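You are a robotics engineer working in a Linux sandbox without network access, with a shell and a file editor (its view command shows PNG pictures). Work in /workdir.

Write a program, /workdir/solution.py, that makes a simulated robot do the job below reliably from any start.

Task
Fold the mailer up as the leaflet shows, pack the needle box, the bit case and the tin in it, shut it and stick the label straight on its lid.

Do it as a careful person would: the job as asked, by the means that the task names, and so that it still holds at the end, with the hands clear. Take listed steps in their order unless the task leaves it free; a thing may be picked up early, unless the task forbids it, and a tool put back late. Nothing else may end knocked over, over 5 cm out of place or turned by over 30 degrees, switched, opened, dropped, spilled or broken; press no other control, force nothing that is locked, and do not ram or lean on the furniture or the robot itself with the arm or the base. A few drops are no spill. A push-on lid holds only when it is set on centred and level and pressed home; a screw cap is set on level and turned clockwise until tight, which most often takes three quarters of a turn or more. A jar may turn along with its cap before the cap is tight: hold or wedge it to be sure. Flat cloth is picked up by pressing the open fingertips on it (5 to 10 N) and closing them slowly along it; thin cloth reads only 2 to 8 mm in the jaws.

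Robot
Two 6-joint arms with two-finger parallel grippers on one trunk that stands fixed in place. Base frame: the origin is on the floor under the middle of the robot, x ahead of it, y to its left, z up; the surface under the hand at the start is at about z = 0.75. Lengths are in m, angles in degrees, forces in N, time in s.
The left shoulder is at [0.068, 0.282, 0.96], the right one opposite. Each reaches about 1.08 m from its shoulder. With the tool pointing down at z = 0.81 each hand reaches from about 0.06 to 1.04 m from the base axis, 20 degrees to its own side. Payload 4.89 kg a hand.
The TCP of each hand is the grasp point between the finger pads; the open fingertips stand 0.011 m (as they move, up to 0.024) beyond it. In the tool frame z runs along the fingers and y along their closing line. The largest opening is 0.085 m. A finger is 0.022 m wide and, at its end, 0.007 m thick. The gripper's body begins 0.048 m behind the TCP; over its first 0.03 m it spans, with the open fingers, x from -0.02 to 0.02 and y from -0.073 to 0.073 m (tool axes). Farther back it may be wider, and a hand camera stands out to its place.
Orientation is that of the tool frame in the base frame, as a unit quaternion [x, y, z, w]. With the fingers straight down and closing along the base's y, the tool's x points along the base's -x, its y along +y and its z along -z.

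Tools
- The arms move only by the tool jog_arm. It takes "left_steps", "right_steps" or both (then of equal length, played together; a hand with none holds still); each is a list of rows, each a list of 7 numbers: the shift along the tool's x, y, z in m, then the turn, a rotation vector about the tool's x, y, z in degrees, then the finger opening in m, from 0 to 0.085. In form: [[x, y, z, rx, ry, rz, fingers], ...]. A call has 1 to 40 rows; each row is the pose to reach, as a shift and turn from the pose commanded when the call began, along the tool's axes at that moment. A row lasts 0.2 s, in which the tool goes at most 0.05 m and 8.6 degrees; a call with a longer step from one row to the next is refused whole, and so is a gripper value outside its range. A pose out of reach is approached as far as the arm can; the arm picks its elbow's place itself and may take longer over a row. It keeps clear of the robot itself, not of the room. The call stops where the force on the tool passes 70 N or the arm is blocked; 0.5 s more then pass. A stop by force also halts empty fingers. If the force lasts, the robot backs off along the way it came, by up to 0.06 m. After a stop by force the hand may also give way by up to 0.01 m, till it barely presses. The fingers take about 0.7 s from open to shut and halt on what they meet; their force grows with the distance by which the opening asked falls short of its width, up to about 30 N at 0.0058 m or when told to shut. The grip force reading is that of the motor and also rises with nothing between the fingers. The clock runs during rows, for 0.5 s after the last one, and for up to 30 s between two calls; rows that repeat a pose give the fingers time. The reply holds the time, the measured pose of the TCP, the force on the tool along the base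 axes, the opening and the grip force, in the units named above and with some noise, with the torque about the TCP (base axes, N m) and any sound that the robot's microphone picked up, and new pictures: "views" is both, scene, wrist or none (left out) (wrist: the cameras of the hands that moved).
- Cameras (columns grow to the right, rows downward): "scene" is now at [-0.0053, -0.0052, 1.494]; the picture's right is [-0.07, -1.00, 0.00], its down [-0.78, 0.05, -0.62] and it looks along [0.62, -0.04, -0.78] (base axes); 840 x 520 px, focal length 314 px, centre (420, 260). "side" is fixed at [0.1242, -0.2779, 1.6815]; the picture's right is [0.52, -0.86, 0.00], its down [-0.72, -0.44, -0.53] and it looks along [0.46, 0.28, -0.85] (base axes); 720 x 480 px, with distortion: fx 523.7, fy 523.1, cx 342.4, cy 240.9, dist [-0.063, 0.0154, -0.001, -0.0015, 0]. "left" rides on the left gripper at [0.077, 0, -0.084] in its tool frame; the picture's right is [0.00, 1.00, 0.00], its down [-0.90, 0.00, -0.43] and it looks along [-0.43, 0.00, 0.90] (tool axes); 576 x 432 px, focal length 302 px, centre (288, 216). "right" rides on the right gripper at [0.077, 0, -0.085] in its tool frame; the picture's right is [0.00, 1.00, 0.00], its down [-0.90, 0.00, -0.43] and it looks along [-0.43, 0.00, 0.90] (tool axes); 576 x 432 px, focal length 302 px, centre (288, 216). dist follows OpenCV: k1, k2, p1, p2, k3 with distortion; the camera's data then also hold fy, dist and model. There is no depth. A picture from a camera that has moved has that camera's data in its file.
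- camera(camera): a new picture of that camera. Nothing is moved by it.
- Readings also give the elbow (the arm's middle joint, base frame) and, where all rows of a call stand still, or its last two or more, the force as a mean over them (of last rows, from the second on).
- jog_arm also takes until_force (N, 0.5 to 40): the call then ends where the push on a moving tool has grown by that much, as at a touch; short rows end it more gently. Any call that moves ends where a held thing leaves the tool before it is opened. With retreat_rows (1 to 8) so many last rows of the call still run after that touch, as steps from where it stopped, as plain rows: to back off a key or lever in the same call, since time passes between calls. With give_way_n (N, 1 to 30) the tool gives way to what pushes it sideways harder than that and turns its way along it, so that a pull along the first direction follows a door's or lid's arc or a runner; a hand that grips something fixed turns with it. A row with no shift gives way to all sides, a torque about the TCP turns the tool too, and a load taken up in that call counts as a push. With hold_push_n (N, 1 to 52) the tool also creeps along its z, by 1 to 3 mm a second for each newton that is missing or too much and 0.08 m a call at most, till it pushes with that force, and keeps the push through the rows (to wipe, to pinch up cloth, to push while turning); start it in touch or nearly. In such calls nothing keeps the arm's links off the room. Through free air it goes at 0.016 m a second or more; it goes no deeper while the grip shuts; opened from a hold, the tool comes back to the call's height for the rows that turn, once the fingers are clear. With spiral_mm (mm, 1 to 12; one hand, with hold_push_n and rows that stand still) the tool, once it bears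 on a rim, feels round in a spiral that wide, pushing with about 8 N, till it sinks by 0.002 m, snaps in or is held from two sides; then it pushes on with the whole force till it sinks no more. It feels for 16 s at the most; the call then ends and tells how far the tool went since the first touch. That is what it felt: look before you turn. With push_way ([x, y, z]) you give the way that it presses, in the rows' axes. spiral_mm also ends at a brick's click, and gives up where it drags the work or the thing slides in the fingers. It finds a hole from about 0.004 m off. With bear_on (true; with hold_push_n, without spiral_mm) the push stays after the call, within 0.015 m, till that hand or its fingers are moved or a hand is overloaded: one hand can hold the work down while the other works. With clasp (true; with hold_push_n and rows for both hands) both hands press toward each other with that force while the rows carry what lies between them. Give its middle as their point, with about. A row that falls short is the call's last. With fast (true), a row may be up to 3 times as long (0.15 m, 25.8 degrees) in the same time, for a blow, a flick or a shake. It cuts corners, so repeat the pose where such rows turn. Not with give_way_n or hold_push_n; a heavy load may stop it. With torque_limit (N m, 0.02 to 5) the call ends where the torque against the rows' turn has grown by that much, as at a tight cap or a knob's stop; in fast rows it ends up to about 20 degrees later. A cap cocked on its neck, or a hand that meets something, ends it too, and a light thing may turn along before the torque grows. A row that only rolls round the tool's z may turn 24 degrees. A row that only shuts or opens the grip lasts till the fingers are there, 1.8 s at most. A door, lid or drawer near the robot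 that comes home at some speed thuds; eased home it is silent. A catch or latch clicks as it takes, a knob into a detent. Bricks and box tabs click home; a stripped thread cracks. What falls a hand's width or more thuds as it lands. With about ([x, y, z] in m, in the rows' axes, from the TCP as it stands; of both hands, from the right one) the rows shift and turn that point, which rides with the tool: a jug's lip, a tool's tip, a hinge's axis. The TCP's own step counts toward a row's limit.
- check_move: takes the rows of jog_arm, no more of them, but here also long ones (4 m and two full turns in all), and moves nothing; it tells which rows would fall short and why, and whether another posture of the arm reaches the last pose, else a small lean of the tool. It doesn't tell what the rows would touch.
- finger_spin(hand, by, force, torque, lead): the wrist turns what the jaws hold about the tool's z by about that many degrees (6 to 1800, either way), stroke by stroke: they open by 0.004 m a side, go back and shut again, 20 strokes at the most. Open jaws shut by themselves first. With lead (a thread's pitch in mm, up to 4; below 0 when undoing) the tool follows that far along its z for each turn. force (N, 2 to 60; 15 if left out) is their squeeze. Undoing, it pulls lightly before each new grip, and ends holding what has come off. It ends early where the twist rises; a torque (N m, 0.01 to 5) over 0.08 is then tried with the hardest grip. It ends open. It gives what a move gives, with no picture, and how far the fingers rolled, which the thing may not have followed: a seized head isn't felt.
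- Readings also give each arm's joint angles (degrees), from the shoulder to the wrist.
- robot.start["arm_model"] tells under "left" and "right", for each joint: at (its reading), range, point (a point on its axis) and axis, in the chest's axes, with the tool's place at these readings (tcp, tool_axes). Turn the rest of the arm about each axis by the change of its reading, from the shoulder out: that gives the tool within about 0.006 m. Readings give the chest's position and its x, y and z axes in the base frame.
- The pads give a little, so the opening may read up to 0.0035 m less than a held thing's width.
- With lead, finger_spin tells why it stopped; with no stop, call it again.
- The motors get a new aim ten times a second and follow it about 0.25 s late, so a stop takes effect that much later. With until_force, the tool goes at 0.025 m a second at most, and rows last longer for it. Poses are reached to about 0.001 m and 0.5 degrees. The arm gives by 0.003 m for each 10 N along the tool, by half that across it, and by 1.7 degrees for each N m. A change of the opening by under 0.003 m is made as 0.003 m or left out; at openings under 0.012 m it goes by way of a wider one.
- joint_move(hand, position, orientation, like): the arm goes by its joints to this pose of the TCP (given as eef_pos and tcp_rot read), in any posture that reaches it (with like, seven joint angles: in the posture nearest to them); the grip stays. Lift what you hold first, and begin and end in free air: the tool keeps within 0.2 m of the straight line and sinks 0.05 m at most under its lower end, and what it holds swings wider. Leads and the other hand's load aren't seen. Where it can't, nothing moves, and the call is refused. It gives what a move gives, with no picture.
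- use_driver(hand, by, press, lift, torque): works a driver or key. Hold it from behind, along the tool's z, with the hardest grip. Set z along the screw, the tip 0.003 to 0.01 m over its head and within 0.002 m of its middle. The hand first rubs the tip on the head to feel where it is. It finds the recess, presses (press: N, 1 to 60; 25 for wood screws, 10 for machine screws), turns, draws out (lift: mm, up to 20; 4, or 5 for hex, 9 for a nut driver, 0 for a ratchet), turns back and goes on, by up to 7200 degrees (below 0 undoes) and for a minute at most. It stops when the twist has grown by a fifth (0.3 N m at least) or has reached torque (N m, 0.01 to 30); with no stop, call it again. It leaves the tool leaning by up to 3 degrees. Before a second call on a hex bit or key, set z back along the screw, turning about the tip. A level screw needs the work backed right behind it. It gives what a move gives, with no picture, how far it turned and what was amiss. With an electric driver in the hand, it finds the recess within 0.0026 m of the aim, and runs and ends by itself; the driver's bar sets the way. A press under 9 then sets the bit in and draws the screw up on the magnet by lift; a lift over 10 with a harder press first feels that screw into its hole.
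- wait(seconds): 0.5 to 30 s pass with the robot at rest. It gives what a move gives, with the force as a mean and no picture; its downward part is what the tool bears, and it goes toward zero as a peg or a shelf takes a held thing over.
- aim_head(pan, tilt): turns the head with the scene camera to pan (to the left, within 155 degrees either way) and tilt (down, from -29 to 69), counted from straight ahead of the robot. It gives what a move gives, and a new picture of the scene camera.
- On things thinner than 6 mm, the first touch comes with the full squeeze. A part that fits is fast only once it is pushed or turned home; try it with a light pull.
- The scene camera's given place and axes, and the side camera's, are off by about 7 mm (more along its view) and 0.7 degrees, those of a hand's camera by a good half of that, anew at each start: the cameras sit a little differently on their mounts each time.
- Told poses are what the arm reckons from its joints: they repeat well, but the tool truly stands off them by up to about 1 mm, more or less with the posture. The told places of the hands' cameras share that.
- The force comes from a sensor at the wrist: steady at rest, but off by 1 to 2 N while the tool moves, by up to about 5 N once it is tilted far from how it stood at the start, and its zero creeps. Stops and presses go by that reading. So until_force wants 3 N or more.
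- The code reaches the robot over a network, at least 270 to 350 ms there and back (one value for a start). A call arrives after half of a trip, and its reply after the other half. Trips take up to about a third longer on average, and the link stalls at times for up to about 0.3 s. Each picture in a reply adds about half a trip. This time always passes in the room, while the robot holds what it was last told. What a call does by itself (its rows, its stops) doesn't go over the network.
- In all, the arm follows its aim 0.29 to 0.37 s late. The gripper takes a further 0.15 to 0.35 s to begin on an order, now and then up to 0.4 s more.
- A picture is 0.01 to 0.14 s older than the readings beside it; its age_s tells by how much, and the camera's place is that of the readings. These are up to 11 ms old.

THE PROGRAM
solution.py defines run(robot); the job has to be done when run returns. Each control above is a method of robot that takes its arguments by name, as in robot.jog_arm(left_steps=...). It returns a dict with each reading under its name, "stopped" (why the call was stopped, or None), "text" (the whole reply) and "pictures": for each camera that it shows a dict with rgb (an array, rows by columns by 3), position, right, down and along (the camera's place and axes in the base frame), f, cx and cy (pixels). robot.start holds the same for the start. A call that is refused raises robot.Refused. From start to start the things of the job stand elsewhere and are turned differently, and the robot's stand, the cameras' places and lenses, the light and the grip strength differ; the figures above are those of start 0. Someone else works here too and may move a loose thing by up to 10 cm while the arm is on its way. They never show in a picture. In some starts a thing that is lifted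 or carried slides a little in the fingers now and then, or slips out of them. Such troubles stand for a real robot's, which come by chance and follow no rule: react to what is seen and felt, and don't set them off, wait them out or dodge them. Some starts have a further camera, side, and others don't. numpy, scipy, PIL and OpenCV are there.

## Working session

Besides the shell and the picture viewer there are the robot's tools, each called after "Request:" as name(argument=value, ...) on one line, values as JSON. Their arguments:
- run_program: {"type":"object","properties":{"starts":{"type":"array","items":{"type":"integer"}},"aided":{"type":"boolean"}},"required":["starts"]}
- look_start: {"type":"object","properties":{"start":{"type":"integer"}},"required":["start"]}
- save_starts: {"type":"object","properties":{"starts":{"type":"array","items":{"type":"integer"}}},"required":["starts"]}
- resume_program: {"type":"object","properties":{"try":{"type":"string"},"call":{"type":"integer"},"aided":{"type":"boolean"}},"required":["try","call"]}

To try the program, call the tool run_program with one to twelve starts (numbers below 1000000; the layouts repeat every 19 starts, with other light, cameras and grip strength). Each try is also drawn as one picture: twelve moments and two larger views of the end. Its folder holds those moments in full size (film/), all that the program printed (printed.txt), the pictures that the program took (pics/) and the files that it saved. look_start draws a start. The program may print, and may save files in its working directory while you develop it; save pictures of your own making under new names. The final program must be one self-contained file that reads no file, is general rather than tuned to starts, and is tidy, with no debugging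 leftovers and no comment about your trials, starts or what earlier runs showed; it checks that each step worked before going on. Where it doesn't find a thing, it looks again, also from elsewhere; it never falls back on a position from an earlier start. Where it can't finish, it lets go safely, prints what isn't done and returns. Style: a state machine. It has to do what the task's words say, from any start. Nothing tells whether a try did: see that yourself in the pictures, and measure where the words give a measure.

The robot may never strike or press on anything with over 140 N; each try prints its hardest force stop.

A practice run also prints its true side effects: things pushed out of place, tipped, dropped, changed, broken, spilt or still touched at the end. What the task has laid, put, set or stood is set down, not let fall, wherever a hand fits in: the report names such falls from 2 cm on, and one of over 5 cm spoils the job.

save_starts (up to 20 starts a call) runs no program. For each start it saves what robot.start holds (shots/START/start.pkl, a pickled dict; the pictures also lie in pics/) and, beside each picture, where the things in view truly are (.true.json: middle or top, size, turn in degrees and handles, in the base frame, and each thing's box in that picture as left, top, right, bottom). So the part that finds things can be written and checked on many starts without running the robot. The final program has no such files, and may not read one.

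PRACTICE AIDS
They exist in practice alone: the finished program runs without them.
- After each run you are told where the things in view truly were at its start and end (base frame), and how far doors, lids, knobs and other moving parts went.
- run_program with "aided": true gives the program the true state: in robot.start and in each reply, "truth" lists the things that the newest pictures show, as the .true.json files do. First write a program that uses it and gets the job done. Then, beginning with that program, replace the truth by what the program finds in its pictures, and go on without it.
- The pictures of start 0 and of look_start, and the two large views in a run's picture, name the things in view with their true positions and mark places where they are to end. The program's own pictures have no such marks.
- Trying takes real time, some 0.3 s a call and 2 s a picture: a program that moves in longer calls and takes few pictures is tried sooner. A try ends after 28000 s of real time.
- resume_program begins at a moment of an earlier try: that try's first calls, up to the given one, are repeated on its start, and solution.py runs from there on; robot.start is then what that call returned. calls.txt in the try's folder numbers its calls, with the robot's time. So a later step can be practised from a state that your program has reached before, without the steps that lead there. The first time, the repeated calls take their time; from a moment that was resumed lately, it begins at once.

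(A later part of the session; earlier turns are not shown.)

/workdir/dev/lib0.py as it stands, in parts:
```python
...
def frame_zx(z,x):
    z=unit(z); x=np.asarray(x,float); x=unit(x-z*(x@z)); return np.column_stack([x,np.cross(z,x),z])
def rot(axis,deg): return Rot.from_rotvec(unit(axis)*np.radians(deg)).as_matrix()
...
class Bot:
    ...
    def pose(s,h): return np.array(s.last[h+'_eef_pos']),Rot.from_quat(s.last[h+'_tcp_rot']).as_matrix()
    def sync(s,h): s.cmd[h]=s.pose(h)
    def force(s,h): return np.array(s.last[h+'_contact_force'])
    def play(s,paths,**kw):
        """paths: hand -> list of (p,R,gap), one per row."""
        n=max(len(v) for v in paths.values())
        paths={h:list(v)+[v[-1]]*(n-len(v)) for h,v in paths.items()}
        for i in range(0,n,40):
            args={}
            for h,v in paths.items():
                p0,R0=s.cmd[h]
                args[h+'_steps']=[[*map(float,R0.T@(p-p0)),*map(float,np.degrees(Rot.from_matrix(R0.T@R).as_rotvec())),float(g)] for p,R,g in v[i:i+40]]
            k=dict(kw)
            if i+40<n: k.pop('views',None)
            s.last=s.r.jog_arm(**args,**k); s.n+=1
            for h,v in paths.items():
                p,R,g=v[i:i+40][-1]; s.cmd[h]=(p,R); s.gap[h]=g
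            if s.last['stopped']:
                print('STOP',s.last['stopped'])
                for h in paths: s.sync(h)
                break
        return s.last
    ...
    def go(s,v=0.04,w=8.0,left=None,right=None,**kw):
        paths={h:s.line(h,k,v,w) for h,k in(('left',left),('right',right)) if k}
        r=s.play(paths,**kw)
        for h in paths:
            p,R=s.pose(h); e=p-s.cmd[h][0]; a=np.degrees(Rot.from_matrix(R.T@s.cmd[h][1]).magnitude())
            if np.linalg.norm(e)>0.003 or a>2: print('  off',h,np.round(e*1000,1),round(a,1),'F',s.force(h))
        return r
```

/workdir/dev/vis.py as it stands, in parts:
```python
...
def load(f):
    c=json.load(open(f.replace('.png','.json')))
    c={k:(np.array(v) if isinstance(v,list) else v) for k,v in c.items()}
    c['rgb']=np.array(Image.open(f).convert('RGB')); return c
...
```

View /tmp/a.png

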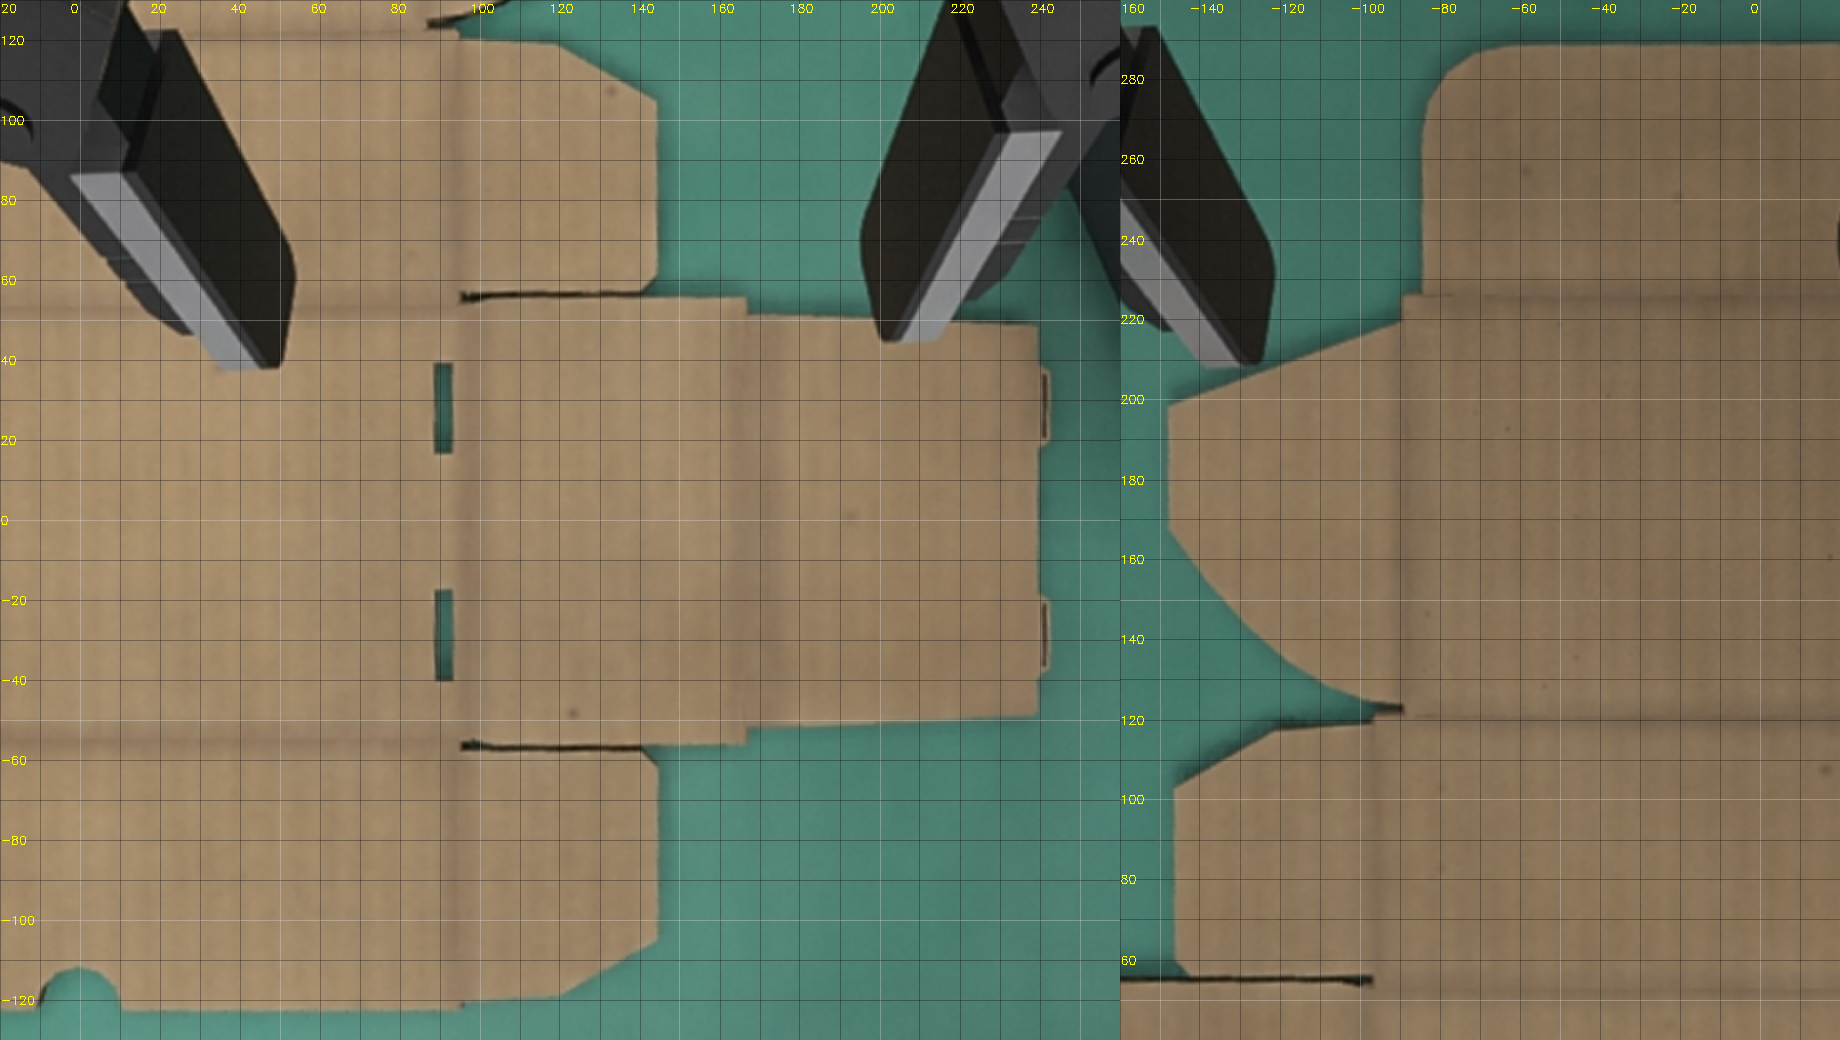

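```bash
cd /workdir
cat > dev/lib1.py <<'E'
LOCAL={'mailer':(0,0),'mailer back wall':(0,54),'mailer front wall':(0,-54),'mailer lid':(0,121.6),'mailer tuck flap':(0,226.8)}
for sd,sg in(('left',-1),('right',1)):
    LOCAL.update({f'mailer {sd} back ear':(95*sg,88.6),f'mailer {sd} front ear':(95*sg,-88.6),f'mailer {sd} outer wall':(98.3*sg,0),f'mailer {sd} wall top':(166.3*sg,0),f'mailer {sd} inner wall':(173.1*sg,0),f'mailer {sd} lid wing':(87*sg,172.8)})
def truth_frame(tr):
    A=[];B=[]
    for t in tr:
        if t['name'] in LOCAL:
            A.append(np.array(LOCAL[t['name']])/1000); B.append(t.get('pivot',t['centre'])[:2])
    A=np.array(A);B=np.array(B); a=A-A.mean(0); b=B-B.mean(0)
    th=np.arctan2((a[:,0]*b[:,1]-a[:,1]*b[:,0]).sum(),(a*b).sum()); R=rot([0,0,1],np.degrees(th))
    o=B.mean(0)-R[:2,:2]@A.mean(0)
    return np.array([o[0],o[1],0.75]),R
def tip_ext(g): return 0.011+np.sqrt(0.0575**2-(g/2-0.0057)**2)-0.044
class MF:
    def __init__(s,o,R): s.o=np.array(o); s.R=R
    def P(s,x,y,z): return s.o+s.R@np.array([x,y,z])/1000
    def loc(s,p): return s.R.T@(np.asarray(p)-s.o)*1000
    def ori(s,cam,lean=(0,0)):
        """tool pointing down, camera toward the azimuth cam (deg from x), hand leaning toward lean=(x,y) degrees"""
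        R=frame_zx([0,0,-1],[np.cos(np.radians(cam)),np.sin(np.radians(cam)),0])
        a=np.hypot(*lean)
        if a>0: R=rot([-lean[1],lean[0],0],a)@R
        return s.R@R
    def tip(s,xyz,R,g=0.0,off=(0,0,0),v=None):
        p=s.P(*xyz)-R@(np.array([0,0,tip_ext(g)])+np.array(off)/1000)
        return (p,R,g) if v is None else (p,R,g,v)
def short(n): return ''.join(w[0] for w in n.split()[1:]).upper()
def angles(r):
    out=[]
    for t in r.get('truth',[]):
        if 'now' in t and abs(t['now'])>0.4: out.append(f"{short(t['name'])}={t['now']:.0f}")
        if t['name']=='mailer': out.append(f"M{t['centre']} {t['yaw']} t{t['tilt']}")
    return ' '.join(out)
def extra(r):
    return [l for l in r['text'].split('\n') if not any(l.startswith(k) for k in('clock','left_','right_','chest','head','left joints','right joints','stops so far'))]
def rep(b,m,tag,h=None):
    r=b.last; s=f"[{r['clock']}] {tag}:"
    for hh in([h] if h else('left','right')):
        p,R=b.pose(hh); g=r[hh+'_finger_gap']
        s+=f" {hh[0]} tip{np.round(m.loc(p+R[:,2]*tip_ext(min(g,.085))),1).tolist()} F{np.round(m.R.T@b.force(hh),1).tolist()} g{g*1000:.1f}"
    print(s,angles(r),*extra(r))
E
cat > dev/e2.py <<'E'
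def run(robot):
    b=Bot(robot)
    m=MF(*truth_frame(robot.start['truth'])); print(m.o,m.R[:,0],len(robot.start['truth']))
    RL=m.ori(180,(-15,0)); RR=m.ori(0)
    b.go(left=[m.tip((-60,30,120),RL),m.tip((-60,30,12),RL)],right=[m.tip((60,-140,100),RR),m.tip((60,-140,10),RR)]); rep(b,m,'pre')
    b.sync('left'); b.sync('right')
    b.go(right=[m.tip((60,-140,-5),RR)],v=0.002,until_force=4); rep(b,m,'table','right')
    b.go(left=[m.tip((-60,30,-5),RL)],v=0.002,until_force=4); rep(b,m,'card','left')
    p,R=b.pose('left'); b.go(left=[(p-[0,0,0.004],None,None)]); rep(b,m,'press','left')
    p,R=b.pose('right'); z0=m.loc(p+R[:,2]*tip_ext(0))[2]
    b.go(right=[m.tip((60,-140,z0+1.5),RR)]); rep(b,m,'up','right')
    b.go(right=[m.tip((60,-120,z0+1.5),RR)],v=0.001,until_force=4,views='scene'); rep(b,m,'edge')
    p,R=b.pose('right'); y0=m.loc(p+R[:,2]*tip_ext(0))[1]
    r=68.5
    def arc(a,r=68.5,dz=0): 
        return m.tip((60,y0+68.5-r*np.cos(np.radians(a)),z0+1.5+dz+r*np.sin(np.radians(a))),RR)
    b.go(right=[arc(a,r-0.3) for a in np.arange(2,21,2)],views='scene'); rep(b,m,'20')
    b.go(right=[arc(a,r-0.3) for a in np.arange(23,51,3)],views='scene'); rep(b,m,'50')
    b.go(right=[arc(a,r-(a-50)*0.5) for a in np.arange(55,91,5)],views='scene'); rep(b,m,'90')
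    for A in (90,110,130):
        b.go(right=[arc(a,50) for a in np.arange(90,A+1,5)],views='scene'); rep(b,m,f'{A}')
        b.go(right=[arc(a,50) for a in np.arange(A,89,-10)]+[m.tip((60,-150,45),RR)],views='scene'); rep(b,m,'released')
        b.last=robot.wait(seconds=3); b.last=robot.camera(camera='scene'); rep(b,m,'later')
        b.go(right=[m.tip((60,-140,15),RR),m.tip((60,-90,15),RR,v=0.01)])
E
cat dev/lib0.py dev/lib1.py dev/e2.py > solution.py
```

```text
(no output)
```

Request:
run_program(starts=[4], aided=true)

```text
start 4: the program crashed; ended at 32 s after 13 calls; force stops 0; side effects: sk box is still touched; picture: runs/003_start4/film.png
truly, at the start (base frame, m): mailer middle [0.556, -0.055, 0.752], turned -92.0 degrees; needle box middle [0.53, 0.261, 0.759], turned 130.0 degrees; mailer inside top [0.56, -0.055, 0.753], turned -92.0 degrees; bit case middle [0.663, 0.202, 0.758], turned 38.0 degrees; tin middle [0.766, 0.273, 0.758], turned 42.0 degrees; label middle [0.564, -0.394, 0.826], turned -69.0 degrees; mailer left inner wall middle [0.564, 0.151, 0.752], turned to -0.0 degrees (shut 90.0, open 0.0); mailer left wall top middle [0.562, 0.115, 0.752], turned to -0.0 degrees (shut 90.0, open 0.0); mailer left outer wall middle [0.561, 0.077, 0.752], turned to 0.0 degrees (shut 90.0, open 0.0); label feeder middle [0.621, -0.372, 0.787], turned -69.0 degrees; mailer left back ear middle [0.647, 0.06, 0.752], turned to -0.0 degrees (shut 90.0, open 0.0); mailer right back ear middle [0.638, -0.177, 0.752], turned to -0.0 degrees (shut 90.0, open 0.0); mailer right wall top middle [0.549, -0.225, 0.752], turned to -0.0 degrees (shut 90.0, open 0.0); mailer right inner wall middle [0.548, -0.261, 0.752], turned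 to -0.0 degrees (shut 90.0, open 0.0); mailer right outer wall middle [0.551, -0.187, 0.752], turned to 0.0 degrees (shut 90.0, open 0.0); mailer left front ear middle [0.474, 0.067, 0.752], turned to 0.0 degrees (shut 90.0, open 0.0)
truly, at the end (base frame, m): mailer middle [0.556, -0.055, 0.751], turned -92.0 degrees; needle box middle [0.53, 0.261, 0.759], turned 130.0 degrees; mailer inside top [0.56, -0.055, 0.753], turned -92.0 degrees; bit case middle [0.663, 0.202, 0.758], turned 38.0 degrees; tin middle [0.766, 0.273, 0.758], turned 42.0 degrees; label middle [0.564, -0.394, 0.826], turned -69.0 degrees; mailer left outer wall middle [0.561, 0.077, 0.752], turned to 0.0 degrees (shut 90.0, open 0.0); mailer left back ear middle [0.647, 0.06, 0.752], turned to 0.0 degrees (shut 90.0, open 0.0); mailer back wall middle [0.644, -0.058, 0.752], turned to 0.0 degrees (shut 90.0, open 0.0); mailer right front ear middle [0.465, -0.17, 0.752], turned to -0.0 degrees (shut 90.0, open 0.0); mailer front wall middle [0.468, -0.052, 0.751], turned to -0.0 degrees (shut 90.0, open 0.0); mailer left wall top middle [0.562, 0.115, 0.752], turned to -0.0 degrees (shut 90.0, open 0.0); mailer left front ear middle [0.474, 0.067, 0.752], turned to 0.0 degrees (shut 90.0, open 0.0); mailer left inner wall middle [0.564, 0.151, 0.752], turned to -0.0 degrees (shut 90.0, open 0.0); mailer left lid wing middle [0.734, 0.05, 0.752], turned to 0.0 degrees (shut 90.0, open 0.0); mailer lid middle [0.73, -0.062, 0.752], turned to -0.0 degrees (shut 90.0, open 0.0)
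truly, parts that move: mailer left inner wall turns from 90 (shut) to 0 (open) degrees: -0 at the start, -0 to -0 on the way, -0 at the end; mailer left wall top turns from 90 (shut) to 0 (open) degrees: -0 at the start, -0 to -0 on the way, -0 at the end; mailer left outer wall turns from 90 (shut) to 0 (open) degrees: 0 at the start, 0 to 0 on the way, 0 at the end; mailer left back ear turns from 90 (shut) to 0 (open) degrees: -0 at the start, -0 to -0 on the way, 0 at the end; mailer right back ear turns from 90 (shut) to 0 (open) degrees: -0 at the start, -0 to -0 on the way, -0 at the end; mailer right wall top turns from 90 (shut) to 0 (open) degrees: -0 at the start, -0 to -0 on the way, -0 at the end; mailer right inner wall turns from 90 (shut) to 0 (open) degrees: -0 at the start, -0 to -0 on the way, -0 at the end; mailer right outer wall turns from 90 (shut) to 0 (open) degrees: 0 at the start, 0 to 0 on the way, -0 at the end
asked; the commanded pose now lies on the row's line, as far along as the tool got
STOP stopped in row 7 (left hand): the force on the tool changed by as much as was asked; the commanded pose now lies on the row's line, as far along as the tool got
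[8.4] card: l tip[-60.0, 30.2, 5.5] F[0.3, 0.4, 1.6] g0.0 M[0.556, -0.055, 0.751] -92.0 t0 stopped in row 7 (left hand): the force on the tool changed by as much as was asked; the commanded pose now lies on the row's line, as far along as the tool got
  off left [0.  0.  3.8] 0.0 F [-2.   0.4  9.3]
[9.6] press: l tip[-60.0, 30.2, 5.3] F[-0.3, -2.0, 9.3] g0.0 M[0.556, -0.055, 0.751] -92.0 t0
[10.8] up: r tip[59.6, -140.3, 0.5] F[0.2, 0.5, 0.5] g0.0 M[0.556, -0.055, 0.751] -92.0 t0
STOP stopped in row 18 (right hand): the force on the tool changed by as much as was asked; the commanded pose now lies on the row's line, as far along as the tool got
[15.2] edge: l tip[-60.0, 30.2, 5.5] F[0.3, 0.2, 1.7] g0.0 r tip[59.9, -124.7, 2.2] F[-0.2, 1.8, 2.7] g0.0 M[0.556, -0.055, 0.751] -92.0 t0 stopped in row 18 (right hand): the force on the tool changed by as much as was asked; the commanded pose now lies on the row's line, as far along as the tool got
[18.4] 20: l tip[-60.0, 30.2, 5.6] F[0.2, 0.1, 1.5] g0.0 r tip[60.1, -121.2, 22.8] F[-0.0, 0.3, -0.2] g0.0 M[0.556, -0.055, 0.751] -92.0 t0
[21.6] 50: l tip[-60.0, 30.2, 5.6] F[0.3, 0.2, 1.3] g0.0 r tip[59.9, -101.3, 52.1] F[0.0, 0.0, -0.1] g0.0 M[0.556, -0.055, 0.751] -92.0 t0
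[24.3] 90: l tip[-60.0, 30.2, 5.5] F[0.1, 0.0, 1.4] g0.0 r tip[60.1, -57.1, 48.6] F[-0.0, 0.2, 0.7] g0.0 M[0.556, -0.055, 0.751] -92.0 t0
[25.7] 90: l tip[-60.0, 30.2, 5.6] F[0.1, 0.1, 1.4] g0.0 r tip[60.0, -57.0, 49.7] F[0.1, 0.0, 0.7] g0.0 M[0.556, -0.055, 0.751] -92.0 t0
[27.6] released: l tip[-60.0, 30.2, 5.6] F[-0.1, 0.2, 1.3] g0.0 r tip[60.2, -150.8, 44.0] F[-0.1, 0.5, 0.1] g0.0 M[0.556, -0.055, 0.751] -92.0 t0
Traceback (most recent call last):
  File "solution.py", line 126, in run
    b.last=robot.wait(seconds=3); b.last=robot.camera(camera='scene'); rep(b,m,'later')
                                                                       ~~~^^^^^^^^^^^^^
  File "solution.py", line 99, in rep
    r=b.last; s=f"[{r['clock']}] {tag}:"
                    ~^^^^^^^^^
KeyError: 'clock'
```

```bash
cd /workdir; cat $(ls -d runs/* | tail -1)/printed.txt
```

```text
[ 0.55568602 -0.05505708  0.75      ] [-0.03793232 -0.99928031  0.        ] 16
[3.9] pre: l tip[-60.4, 30.0, 12.2] F[-0.3, -0.0, -0.2] g0.0 r tip[59.9, -139.8, 10.0] F[-0.3, -0.0, 0.7] g0.0 M[0.556, -0.055, 0.752] -92.0 t0
STOP stopped in row 8 (right hand): the force on the tool changed by as much as was asked; the commanded pose now lies on the row's line, as far along as the tool got
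[6.3] table: r tip[60.0, -140.0, -0.4] F[-0.2, 0.5, 1.2] g0.0 M[0.556, -0.055, 0.752] -92.0 t0 stopped in row 8 (right hand): the force on the tool changed by as much as was asked; the commanded pose now lies on the row's line, as far along as the tool got
STOP stopped in row 7 (left hand): the force on the tool changed by as much as was asked; the commanded pose now lies on the row's line, as far along as the tool got
[8.4] card: l tip[-60.0, 30.2, 5.5] F[0.3, 0.4, 1.6] g0.0 M[0.556, -0.055, 0.751] -92.0 t0 stopped in row 7 (left hand): the force on the tool changed by as much as was asked; the commanded pose now lies on the row's line, as far along as the tool got
  off left [0.  0.  3.8] 0.0 F [-2.   0.4  9.3]
[9.6] press: l tip[-60.0, 30.2, 5.3] F[-0.3, -2.0, 9.3] g0.0 M[0.556, -0.055, 0.751] -92.0 t0
[10.8] up: r tip[59.6, -140.3, 0.5] F[0.2, 0.5, 0.5] g0.0 M[0.556, -0.055, 0.751] -92.0 t0
STOP stopped in row 18 (right hand): the force on the tool changed by as much as was asked; the commanded pose now lies on the row's line, as far along as the tool got
[15.2] edge: l tip[-60.0, 30.2, 5.5] F[0.3, 0.2, 1.7] g0.0 r tip[59.9, -124.7, 2.2] F[-0.2, 1.8, 2.7] g0.0 M[0.556, -0.055, 0.751] -92.0 t0 stopped in row 18 (right hand): the force on the tool changed by as much as was asked; the commanded pose now lies on the row's line, as far along as the tool got
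[18.4] 20: l tip[-60.0, 30.2, 5.6] F[0.2, 0.1, 1.5] g0.0 r tip[60.1, -121.2, 22.8] F[-0.0, 0.3, -0.2] g0.0 M[0.556, -0.055, 0.751] -92.0 t0
[21.6] 50: l tip[-60.0, 30.2, 5.6] F[0.3, 0.2, 1.3] g0.0 r tip[59.9, -101.3, 52.1] F[0.0, 0.0, -0.1] g0.0 M[0.556, -0.055, 0.751] -92.0 t0
[24.3] 90: l tip[-60.0, 30.2, 5.5] F[0.1, 0.0, 1.4] g0.0 r tip[60.1, -57.1, 48.6] F[-0.0, 0.2, 0.7] g0.0 M[0.556, -0.055, 0.751] -92.0 t0
[25.7] 90: l tip[-60.0, 30.2, 5.6] F[0.1, 0.1, 1.4] g0.0 r tip[60.0, -57.0, 49.7] F[0.1, 0.0, 0.7] g0.0 M[0.556, -0.055, 0.751] -92.0 t0
[27.6] released: l tip[-60.0, 30.2, 5.6] F[-0.1, 0.2, 1.3] g0.0 r tip[60.2, -150.8, 44.0] F[-0.1, 0.5, 0.1] g0.0 M[0.556, -0.055, 0.751] -92.0 t0
Traceback (most recent call last):
  File "solution.py", line 126, in run
    b.last=robot.wait(seconds=3); b.last=robot.camera(camera='scene'); rep(b,m,'later')
                                                                       ~~~^^^^^^^^^^^^^
  File "solution.py", line 99, in rep
    r=b.last; s=f"[{r['clock']}] {tag}:"
                    ~^^^^^^^^^
KeyError: 'clock'
```

```bash
cd /workdir; python3 - <<'E'
s=open('dev/lib1.py').read()
s=s.replace("def extra(r):\n    return [l for","def extra(r):\n    return [l[:150] for")
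s+='''
def look(b,cam='scene'):
    r=b.r.camera(camera=cam); print('    truth',angles(r)); return r
def tipof(b,m,h):
    p,R=b.pose(h); return m.loc(p+R[:,2]*tip_ext(min(b.last[h+'_finger_gap'],.085)))
def hold(b,h,n=15,rows=6):
    p,R=b.cmd[h]; b.play({h:[(p,R,b.gap[h])]*rows},hold_push_n=n,bear_on=True); b.sync(h)
'''
open('dev/lib1.py','w').write(s)
s=open('dev/lib0.py').read()
s=s.replace("print('STOP',s.last['stopped'])","print('STOP',s.last['stopped'][:80])")
open('dev/lib0.py','w').write(s)
E
cat > dev/e2.py <<'E'
def run(robot):
    b=Bot(robot)
    m=MF(*truth_frame(robot.start['truth']))
    RL=m.ori(180,(-15,0)); RR=m.ori(0)
    b.go(left=[m.tip((-60,30,120),RL),m.tip((-60,30,7),RL)],right=[m.tip((60,-140,100),RR),m.tip((60,-140,10),RR)])
    hold(b,'left',20); rep(b,m,'hold','left')
    def probe(tag,R,g,off,ystart=-124.5,n=9):
        print('==',tag)
        b.go(right=[m.tip((50,-140,20),R,g,off),m.tip((50,-128,3),R,g,off)])
        b.go(right=[m.tip((50,-128,-5),R,g,off)],v=0.001,until_force=3); rep(b,m,'table','right')
        b.sync('right')
        p,Rr=b.cmd['right']; p=p+[0,0,0.0005]; ey=m.R[:,1]
        p=p+ey*(128+ystart)/1000
        for i in range(n):
            b.play({'right':[(p,Rr,g)]*3}); rep(b,m,f'lead {ystart+i*0.7:.1f}','right')
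            F=m.R.T@b.force('right')
            if F[1]<-5: break
            p=p+ey*0.0007
        b.play({'right':[(p+ey*0.0685*(1-np.cos(np.radians(a)))+[0,0,0.0685*np.sin(np.radians(a))],Rr,g) for a in np.arange(1,16,1.5)]},views='scene'); rep(b,m,'15')
        b.go(right=[m.tip((50,-140,20),R,g,off)],views='scene'); rep(b,m,'off')
    probe('back of finger',m.ori(0),0,(0,7.5,0))
    probe('side of finger',m.ori(-90),0,(-11,0,0))
    probe('side of finger, leaning in',m.ori(-90,(0,10)),0,(-11,0,0))
    probe('pad',m.ori(0),0.04,(0,-20,0))
E
cat dev/lib0.py dev/lib1.py dev/e2.py > solution.py
```

```text
(no output)
```

Request:
run_program(starts=[4], aided=true)

```text
start 4: the program ran to its end; ended at 98 s after 53 calls; force stops 0; side effects: sk box is still touched; picture: runs/004_start4/film.png
truly, at the start (base frame, m): mailer middle [0.556, -0.055, 0.752], turned -92.0 degrees; needle box middle [0.53, 0.261, 0.759], turned 130.0 degrees; mailer inside top [0.56, -0.055, 0.753], turned -92.0 degrees; bit case middle [0.663, 0.202, 0.758], turned 38.0 degrees; tin middle [0.766, 0.273, 0.758], turned 42.0 degrees; label middle [0.564, -0.394, 0.826], turned -69.0 degrees; mailer left inner wall middle [0.564, 0.151, 0.752], turned to -0.0 degrees (shut 90.0, open 0.0); mailer left wall top middle [0.562, 0.115, 0.752], turned to -0.0 degrees (shut 90.0, open 0.0); mailer left outer wall middle [0.561, 0.077, 0.752], turned to 0.0 degrees (shut 90.0, open 0.0); label feeder middle [0.621, -0.372, 0.787], turned -69.0 degrees; mailer left back ear middle [0.647, 0.06, 0.752], turned to -0.0 degrees (shut 90.0, open 0.0); mailer right back ear middle [0.638, -0.177, 0.752], turned to -0.0 degrees (shut 90.0, open 0.0); mailer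 right wall top middle [0.549, -0.225, 0.752], turned to -0.0 degrees (shut 90.0, open 0.0); mailer right inner wall middle [0.548, -0.261, 0.752], turned to -0.0 degrees (shut 90.0, open 0.0); mailer right outer wall middle [0.551, -0.187, 0.752], turned to 0.0 degrees (shut 90.0, open 0.0); mailer left front ear middle [0.474, 0.067, 0.752], turned to 0.0 degrees (shut 90.0, open 0.0)
truly, at the end (base frame, m): mailer middle [0.559, -0.058, 0.751], turned -91.0 degrees; needle box middle [0.53, 0.261, 0.759], turned 130.0 degrees; mailer inside top [0.563, -0.058, 0.753], turned -91.0 degrees; bit case middle [0.663, 0.202, 0.758], turned 38.0 degrees; tin middle [0.766, 0.273, 0.758], turned 42.0 degrees; label middle [0.564, -0.394, 0.826], turned -69.0 degrees; mailer left outer wall middle [0.561, 0.075, 0.752], turned to 0.0 degrees (shut 90.0, open 0.0); mailer left back ear middle [0.647, 0.06, 0.752], turned to 0.0 degrees (shut 90.0, open 0.0); mailer back wall middle [0.647, -0.059, 0.751], turned to 0.0 degrees (shut 90.0, open 0.0); mailer front wall middle [0.472, -0.057, 0.752], turned to 0.5 degrees (shut 90.0, open 0.0); mailer left wall top middle [0.561, 0.112, 0.752], turned to -0.0 degrees (shut 90.0, open 0.0); mailer right front ear middle [0.471, -0.176, 0.752], turned to -0.0 degrees (shut 90.0, open 0.0); mailer left front ear middle [0.474, 0.062, 0.752], turned to 0.0 degrees (shut 90.0, open 0.0); mailer left inner wall middle [0.562, 0.149, 0.752], turned to -0.0 degrees (shut 90.0, open 0.0); mailer left lid wing middle [0.735, 0.053, 0.752], turned to 0.0 degrees (shut 90.0, open 0.0); mailer lid middle [0.734, -0.06, 0.752], turned to -0.0 degrees (shut 90.0, open 0.0)
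truly, parts that move: mailer left inner wall turns from 90 (shut) to 0 (open) degrees: -0 at the start, -0 to -0 on the way, -0 at the end; mailer left wall top turns from 90 (shut) to 0 (open) degrees: -0 at the start, -0 to -0 on the way, -0 at the end; mailer left outer wall turns from 90 (shut) to 0 (open) degrees: 0 at the start, 0 to 0 on the way, 0 at the end; mailer left back ear turns from 90 (shut) to 0 (open) degrees: -0 at the start, -0 to -0 on the way, 0 at the end; mailer right back ear turns from 90 (shut) to 0 (open) degrees: -0 at the start, -0 to -0 on the way, -0 at the end; mailer right wall top turns from 90 (shut) to 0 (open) degrees: -0 at the start, -0 to -0 on the way, -0 at the end; mailer right inner wall turns from 90 (shut) to 0 (open) degrees: -0 at the start, -0 to -0 on the way, -0 at the end; mailer right outer wall turns from 90 (shut) to 0 (open) degrees: 0 at the start, 0 to 0 on the way, -0 at the end
0.0 M[0.558, -0.057, 0.751] -91.0 t0 FW=1
[62.5] lead -121.7: r tip[49.7, -132.2, 1.5] F[-0.7, -0.3, -0.4] g0.0 M[0.558, -0.057, 0.751] -91.0 t0 FW=1
[64.1] lead -121.0: r tip[49.8, -131.5, 1.8] F[-0.6, -0.4, -0.3] g0.0 M[0.558, -0.057, 0.751] -91.0 t0 FW=1
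[65.7] lead -120.3: r tip[49.8, -130.7, 2.0] F[-0.6, -0.1, -0.4] g0.0 M[0.558, -0.057, 0.751] -91.0 t0 FW=1
[67.3] lead -119.6: r tip[49.8, -130.4, 2.1] F[-0.6, -1.9, -0.3] g0.0 M[0.558, -0.057, 0.751] -91.0 t0 FW=1
[68.9] lead -118.9: r tip[50.0, -130.5, 1.3] F[-0.4, -3.1, 0.0] g0.0 M[0.558, -0.057, 0.751] -91.0 t0 FW=1
[71.9] 15: l tip[-58.4, 31.5, 4.9] F[-2.4, -1.4, 20.2] g0.0 r tip[50.0, -126.3, 18.9] F[-0.6, -0.2, -0.9] g0.0 M[0.558, -0.057, 0.751] -91.0 t0 FW=1
[73.2] off: l tip[-58.4, 31.5, 4.9] F[-2.7, -1.6, 20.8] g0.0 r tip[50.3, -150.8, 21.3] F[-0.7, 0.3, -0.3] g0.0 M[0.558, -0.057, 0.751] -91.0 t0 FW=1
== pad
STOP stopped in row 6 (right hand): the force on the tool changed by as much as was a
[79.0] table: r tip[50.3, -147.4, -0.4] F[-0.1, -0.1, 0.6] g40.0 M[0.558, -0.057, 0.751] -91.0 t0 FW=1 stopped in row 6 (right hand): the force on the tool changed by as much as was asked; the commanded pose now lies on the row's line, as far along as t
[80.6] lead -124.5: r tip[50.6, -144.6, -0.0] F[-0.7, -2.2, -0.2] g39.6 M[0.559, -0.057, 0.751] -91.0 t0 FW=1
[82.2] lead -123.8: r tip[50.7, -144.4, 0.1] F[-0.1, -2.1, -0.2] g39.6 M[0.559, -0.057, 0.751] -91.0 t0 FW=1
[83.8] lead -123.1: r tip[50.0, -143.1, 0.0] F[-0.4, -2.0, -0.2] g40.0 M[0.559, -0.057, 0.751] -91.0 t0 FW=1
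[85.3] lead -122.4: r tip[50.2, -142.8, 0.0] F[-0.3, -2.1, 0.1] g40.0 M[0.559, -0.057, 0.751] -91.0 t0 FW=1
[86.9] lead -121.7: r tip[50.6, -141.5, 0.0] F[-0.4, -2.2, -0.2] g40.0 M[0.559, -0.057, 0.751] -91.0 t0 FW=1
[88.5] lead -121.0: r tip[50.7, -141.4, 0.0] F[1.4, -2.3, 0.0] g40.0 M[0.559, -0.057, 0.751] -91.0 t0 FW=1
[90.1] lead -120.3: r tip[50.5, -140.8, 0.0] F[-0.2, -2.1, 0.0] g40.0 M[0.559, -0.057, 0.751] -91.0 t0 FW=1
[91.7] lead -119.6: r tip[50.7, -139.6, 0.1] F[-0.0, -2.2, -0.1] g40.0 M[0.559, -0.058, 0.751] -91.0 t0 FW=1
[93.3] lead -118.9: r tip[50.8, -139.5, 0.2] F[0.2, -2.4, -0.3] g40.0 M[0.559, -0.058, 0.751] -91.0 t0 FW=1
[96.3] 15: l tip[-58.1, 31.7, 4.9] F[-1.8, -0.6, 20.2] g0.0 r tip[50.3, -135.5, 17.2] F[0.3, 0.2, -0.2] g40.0 M[0.559, -0.058, 0.751] -91.0 t0 FW=0
[97.7] off: l tip[-58.1, 31.7, 4.9] F[-1.6, -0.7, 20.5] g0.0 r tip[50.5, -160.2, 19.3] F[-0.2, 0.5, 0.0] g40.0 M[0.559, -0.058, 0.751] -91.0 t0 FW=0
```

```bash
cd /workdir; cat $(ls -d runs/* | tail -1)/printed.txt | sed 's/M\[0.556, -0.055, 0.751\] -92.0 t0//' | cut -c1-220
```

```text
[6.1] hold: l tip[-60.0, 30.1, 4.9] F[-6.3, -4.4, 19.1] g0.0 
== back of finger
STOP stopped in row 5 (right hand): the force on the tool changed by as much as was a
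[9.2] table: r tip[50.0, -121.3, 2.4] F[-0.2, -0.1, 0.6] g0.0  stopped in row 5 (right hand): the force on the tool changed by as much as was asked; the commanded pose now lies on the row's line, as far along as t
[10.8] lead -124.5: r tip[50.4, -117.8, 2.7] F[-0.3, -0.3, 0.5] g0.0 
[12.4] lead -123.8: r tip[50.4, -117.0, 2.9] F[-0.3, -0.3, 0.3] g0.0 
[14.0] lead -123.1: r tip[49.6, -115.8, 2.4] F[0.0, -0.2, 1.0] g0.0 
[15.6] lead -122.4: r tip[49.9, -114.9, 2.5] F[-0.0, 0.1, 0.2] g0.0 
[17.2] lead -121.7: r tip[49.8, -114.2, 2.9] F[0.1, 0.1, 0.3] g0.0 
[18.8] lead -121.0: r tip[49.9, -113.6, 3.1] F[0.0, -0.1, 0.0] g0.0 
[20.4] lead -120.3: r tip[49.9, -113.6, 3.1] F[0.3, -0.1, -0.3] g0.0 
[21.9] lead -119.6: r tip[50.0, -112.4, 2.4] F[-0.2, 0.1, 0.2] g0.0 M[0.556, -0.056, 0.751] -92.0 t0
[23.5] lead -118.9: r tip[50.2, -111.7, 2.7] F[-0.1, -0.1, 0.1] g0.0 M[0.556, -0.056, 0.751] -92.0 t0
[26.5] 15: l tip[-59.4, 30.4, 4.9] F[-4.9, -3.4, 18.5] g0.0 r tip[50.1, -108.7, 19.5] F[-0.2, -0.2, -0.1] g0.0 M[0.556, -0.056, 0.751] -92.0 t0
[27.9] off: l tip[-59.4, 30.4, 4.9] F[-5.0, -3.6, 19.1] g0.0 r tip[50.0, -132.1, 20.1] F[-0.2, 0.8, 0.2] g0.0 M[0.556, -0.056, 0.751] -92.0 t0
== side of finger
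STOP stopped in row 6 (right hand): the force on the tool changed by as much as was a
[33.7] table: r tip[50.0, -138.6, -0.4] F[0.2, 0.1, 0.5] g0.0 M[0.556, -0.056, 0.751] -92.0 t0 stopped in row 6 (right hand): the force on the tool changed by as much as was asked; the commanded pose now lies on the row'
[35.3] lead -124.5: r tip[50.3, -134.9, -0.2] F[-0.2, 0.1, 0.2] g0.0 M[0.556, -0.056, 0.751] -92.0 t0
[36.9] lead -123.8: r tip[50.5, -134.1, 0.3] F[-0.3, -0.1, 0.2] g0.0 M[0.556, -0.056, 0.751] -92.0 t0
[38.5] lead -123.1: r tip[50.5, -134.2, 0.3] F[-0.3, -0.3, 0.0] g0.0 M[0.556, -0.056, 0.751] -92.0 t0
[40.0] lead -122.4: r tip[49.9, -133.1, -0.2] F[0.0, -0.1, 0.1] g0.0 M[0.556, -0.056, 0.751] -92.0 t0
[41.6] lead -121.7: r tip[50.0, -132.6, -0.0] F[-0.2, -1.4, 0.3] g0.0 M[0.556, -0.056, 0.751] -92.0 t0
[43.2] lead -121.0: r tip[50.0, -132.4, 0.4] F[0.7, -2.7, 0.3] g0.0 M[0.556, -0.056, 0.751] -92.0 t0
[44.8] lead -120.3: r tip[50.7, -131.7, 0.1] F[1.7, -4.3, 0.4] g0.0 M[0.557, -0.056, 0.751] -92.0 t0
[46.4] lead -119.6: r tip[50.4, -131.4, -0.4] F[2.4, -6.1, 1.8] g0.0 M[0.557, -0.056, 0.751] -92.0 t0
[49.5] 15: l tip[-58.7, 31.2, 4.9] F[-3.3, -2.2, 20.5] g0.0 r tip[50.0, -127.9, 16.6] F[0.5, 0.1, -0.2] g0.0 M[0.558, -0.057, 0.751] -91.0 t0 FW=1
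[50.8] off: l tip[-58.7, 31.2, 4.9] F[-3.6, -2.4, 21.0] g0.0 r tip[50.3, -150.5, 19.8] F[-0.2, 0.2, 0.5] g0.0 M[0.558, -0.057, 0.751] -91.0 t0 FW=1
== side of finger, leaning in
STOP stopped in row 6 (right hand): the force on the tool changed by as much as was a
[54.6] table: r tip[49.9, -138.9, 1.3] F[-1.0, -0.0, -0.1] g0.0 M[0.558, -0.057, 0.751] -91.0 t0 FW=1 stopped in row 6 (right hand): the force on the tool changed by as much as was asked; the commanded pose now lies on t
[56.1] lead -124.5: r tip[50.3, -135.1, 1.8] F[-0.8, -0.4, -0.5] g0.0 M[0.558, -0.057, 0.751] -91.0 t0 FW=1
[57.7] lead -123.8: r tip[50.2, -134.2, 1.9] F[-0.8, -0.4, -0.3] g0.0 M[0.558, -0.057, 0.751] -91.0 t0 FW=1
[59.3] lead -123.1: r tip[50.1, -133.7, 2.1] F[-0.6, -0.4, -0.6] g0.0 M[0.558, -0.057, 0.751] -91.0 t0 FW=1
[60.9] lead -122.4: r tip[49.3, -133.0, 1.3] F[-0.5, -0.4, -0.2] g0.0 M[0.558, -0.057, 0.751] -91.0 t0 FW=1
[62.5] lead -121.7: r tip[49.7, -132.2, 1.5] F[-0.7, -0.3, -0.4] g0.0 M[0.558, -0.057, 0.751] -91.0 t0 FW=1
[64.1] lead -121.0: r tip[49.8, -131.5, 1.8] F[-0.6, -0.4, -0.3] g0.0 M[0.558, -0.057, 0.751] -91.0 t0 FW=1
[65.7] lead -120.3: r tip[49.8, -130.7, 2.0] F[-0.6, -0.1, -0.4] g0.0 M[0.558, -0.057, 0.751] -91.0 t0 FW=1
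[67.3] lead -119.6: r tip[49.8, -130.4, 2.1] F[-0.6, -1.9, -0.3] g0.0 M[0.558, -0.057, 0.751] -91.0 t0 FW=1
[68.9] lead -118.9: r tip[50.0, -130.5, 1.3] F[-0.4, -3.1, 0.0] g0.0 M[0.558, -0.057, 0.751] -91.0 t0 FW=1
[71.9] 15: l tip[-58.4, 31.5, 4.9] F[-2.4, -1.4, 20.2] g0.0 r tip[50.0, -126.3, 18.9] F[-0.6, -0.2, -0.9] g0.0 M[0.558, -0.057, 0.751] -91.0 t0 FW=1
[73.2] off: l tip[-58.4, 31.5, 4.9] F[-2.7, -1.6, 20.8] g0.0 r tip[50.3, -150.8, 21.3] F[-0.7, 0.3, -0.3] g0.0 M[0.558, -0.057, 0.751] -91.0 t0 FW=1
== pad
STOP stopped in row 6 (right hand): the force on the tool changed by as much as was a
[79.0] table: r tip[50.3, -147.4, -0.4] F[-0.1, -0.1, 0.6] g40.0 M[0.558, -0.057, 0.751] -91.0 t0 FW=1 stopped in row 6 (right hand): the force on the tool changed by as much as was asked; the commanded pose now lies on 
[80.6] lead -124.5: r tip[50.6, -144.6, -0.0] F[-0.7, -2.2, -0.2] g39.6 M[0.559, -0.057, 0.751] -91.0 t0 FW=1
[82.2] lead -123.8: r tip[50.7, -144.4, 0.1] F[-0.1, -2.1, -0.2] g39.6 M[0.559, -0.057, 0.751] -91.0 t0 FW=1
[83.8] lead -123.1: r tip[50.0, -143.1, 0.0] F[-0.4, -2.0, -0.2] g40.0 M[0.559, -0.057, 0.751] -91.0 t0 FW=1
[85.3] lead -122.4: r tip[50.2, -142.8, 0.0] F[-0.3, -2.1, 0.1] g40.0 M[0.559, -0.057, 0.751] -91.0 t0 FW=1
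[86.9] lead -121.7: r tip[50.6, -141.5, 0.0] F[-0.4, -2.2, -0.2] g40.0 M[0.559, -0.057, 0.751] -91.0 t0 FW=1
[88.5] lead -121.0: r tip[50.7, -141.4, 0.0] F[1.4, -2.3, 0.0] g40.0 M[0.559, -0.057, 0.751] -91.0 t0 FW=1
[90.1] lead -120.3: r tip[50.5, -140.8, 0.0] F[-0.2, -2.1, 0.0] g40.0 M[0.559, -0.057, 0.751] -91.0 t0 FW=1
[91.7] lead -119.6: r tip[50.7, -139.6, 0.1] F[-0.0, -2.2, -0.1] g40.0 M[0.559, -0.058, 0.751] -91.0 t0 FW=1
[93.3] lead -118.9: r tip[50.8, -139.5, 0.2] F[0.2, -2.4, -0.3] g40.0 M[0.559, -0.058, 0.751] -91.0 t0 FW=1
[96.3] 15: l tip[-58.1, 31.7, 4.9] F[-1.8, -0.6, 20.2] g0.0 r tip[50.3, -135.5, 17.2] F[0.3, 0.2, -0.2] g40.0 M[0.559, -0.058, 0.751] -91.0 t0 FW=0
[97.7] off: l tip[-58.1, 31.7, 4.9] F[-1.6, -0.7, 20.5] g0.0 r tip[50.5, -160.2, 19.3] F[-0.2, 0.5, 0.0] g40.0 M[0.559, -0.058, 0.751] -91.0 t0 FW=0
```

```bash
cd /workdir; python3 - <<'E'
import json,glob
C={}
for s in range(19):
    for t in json.load(open(f'shots/{s}/pics/000_scene.true.json'))['things']:
        if t['name']=='mailer': C[s]=t['centre'][:2]
s=open('dev/lib1.py').read()
s+=f'''
LAYOUT={C!r}
def layout(robot):
    c=[t for t in robot.start['truth'] if t['name']=='mailer'][0]['centre']
    return min(LAYOUT,key=lambda k:np.hypot(*(np.array(LAYOUT[k])-c[:2])))
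def lead(R,m,d,half=(11,7.5)):
    """tool-frame offset of the fingertip's edge that leads in the mailer-frame direction d"""
    t=R.T@(m.R@np.array([d[0],d[1],0.]))
    return (np.sign(t[0])*half[0],0,0) if abs(t[0])>abs(t[1]) else (0,np.sign(t[1])*half[1],0)
'''
open('dev/lib1.py','w').write(s)
E
cat > dev/e2.py <<'E'
def run(robot):
    b=Bot(robot); k=layout(robot)
    m=MF(*truth_frame(robot.start['truth']))
    RL=m.ori(-90,(0,10)); g=0; mode='pos'; pre=3
    if k==4: R=m.ori(-90); off=(-11,0,0)
    if k==16: R=m.ori(0); off=(0,20,0); g=0.04
    if k==15: R=m.ori(0); off=(0,-7.5,0)
    if k==12: R=m.ori(-90); off=(-11,0,0); mode='force'
    if k==5: R=m.ori(0,(0,-6)); off=(0,20,0); g=0.04
    if k==10: R=m.ori(-90,(0,15)); off=(-11,0,0); RL=m.ori(-90,(0,25))
    b.go(left=[m.tip((25,35,120),RL,0.06),m.tip((25,35,7),RL,0.06)],right=[m.tip((25,-160,160),R,g,off),m.tip((25,-128,5),R,g,off)],views='both')
    hold(b,'left',25); rep(b,m,'hold','left')
    b.go(right=[m.tip((25,-128,-5),R,g,off)],v=0.001,until_force=3); rep(b,m,'table','right')
    b.sync('right'); p,R=b.cmd['right']; ey=m.R[:,1]; ez=m.R[:,2]
    if mode=='pos':
        p=p+ey*(0.0055+pre/1000)+ez*0.0003
        b.go(right=[(p,R,g)],v=0.002); rep(b,m,'pre','right')
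        for A in([1,2,3],[4.5,6],[8,10,12],[15,18,21,24]):
            b.play({'right':[(p+ey*0.0685*(1-np.cos(np.radians(a)))+ez*0.0685*np.sin(np.radians(a)),R,g) for a in A]}); rep(b,m,f'{A[-1]}','right')
    else:
        p=p+ey*0.004+ez*0.0003
        b.go(right=[(p,R,g)],v=0.002); rep(b,m,'pre','right')
        b.play({'right':[(p,R,g)]*4+[(p+ey*0.0685*(1-np.cos(np.radians(a)))+ez*0.0685*np.sin(np.radians(a)),R,g) for a in (1,2,3,5,7,9,12,15)]},hold_push_n=8,push_way=list(R.T@ey)); rep(b,m,'15','right')
    b.sync('right'); p,R=b.cmd['right']
    b.go(right=[(p-ey*0.02,R,g)],views='both'); rep(b,m,'off')
E
cat > dev/mk.sh <<'E'
#!/bin/bash
cd /workdir; cat dev/lib0.py dev/lib1.py "$@" > solution.py; python3 -c "import ast;ast.parse(open('solution.py').read())"; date
E
cat > dev/out.sh <<'E'
#!/bin/bash
cd /workdir; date; for d in $(ls -d runs/* | tail -${1:-1}); do echo "#### $d"; cut -c1-${2:-190} $d/printed.txt; done
E
chmod +x dev/*.sh; sed -i 's/    print(s,angles(r),\*extra(r))/    print(s,angles(r),*[e for e in extra(r) if "changed by as much" not in e])/' dev/lib1.py; sed -i "s/print('STOP',s.last\['stopped'\]\[:80\])/'changed by as' in s.last['stopped'] or print('STOP',s.last['stopped'][:120])/" dev/lib0.py; dev/mk.sh dev/e2.py
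```

```text
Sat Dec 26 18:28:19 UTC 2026
```

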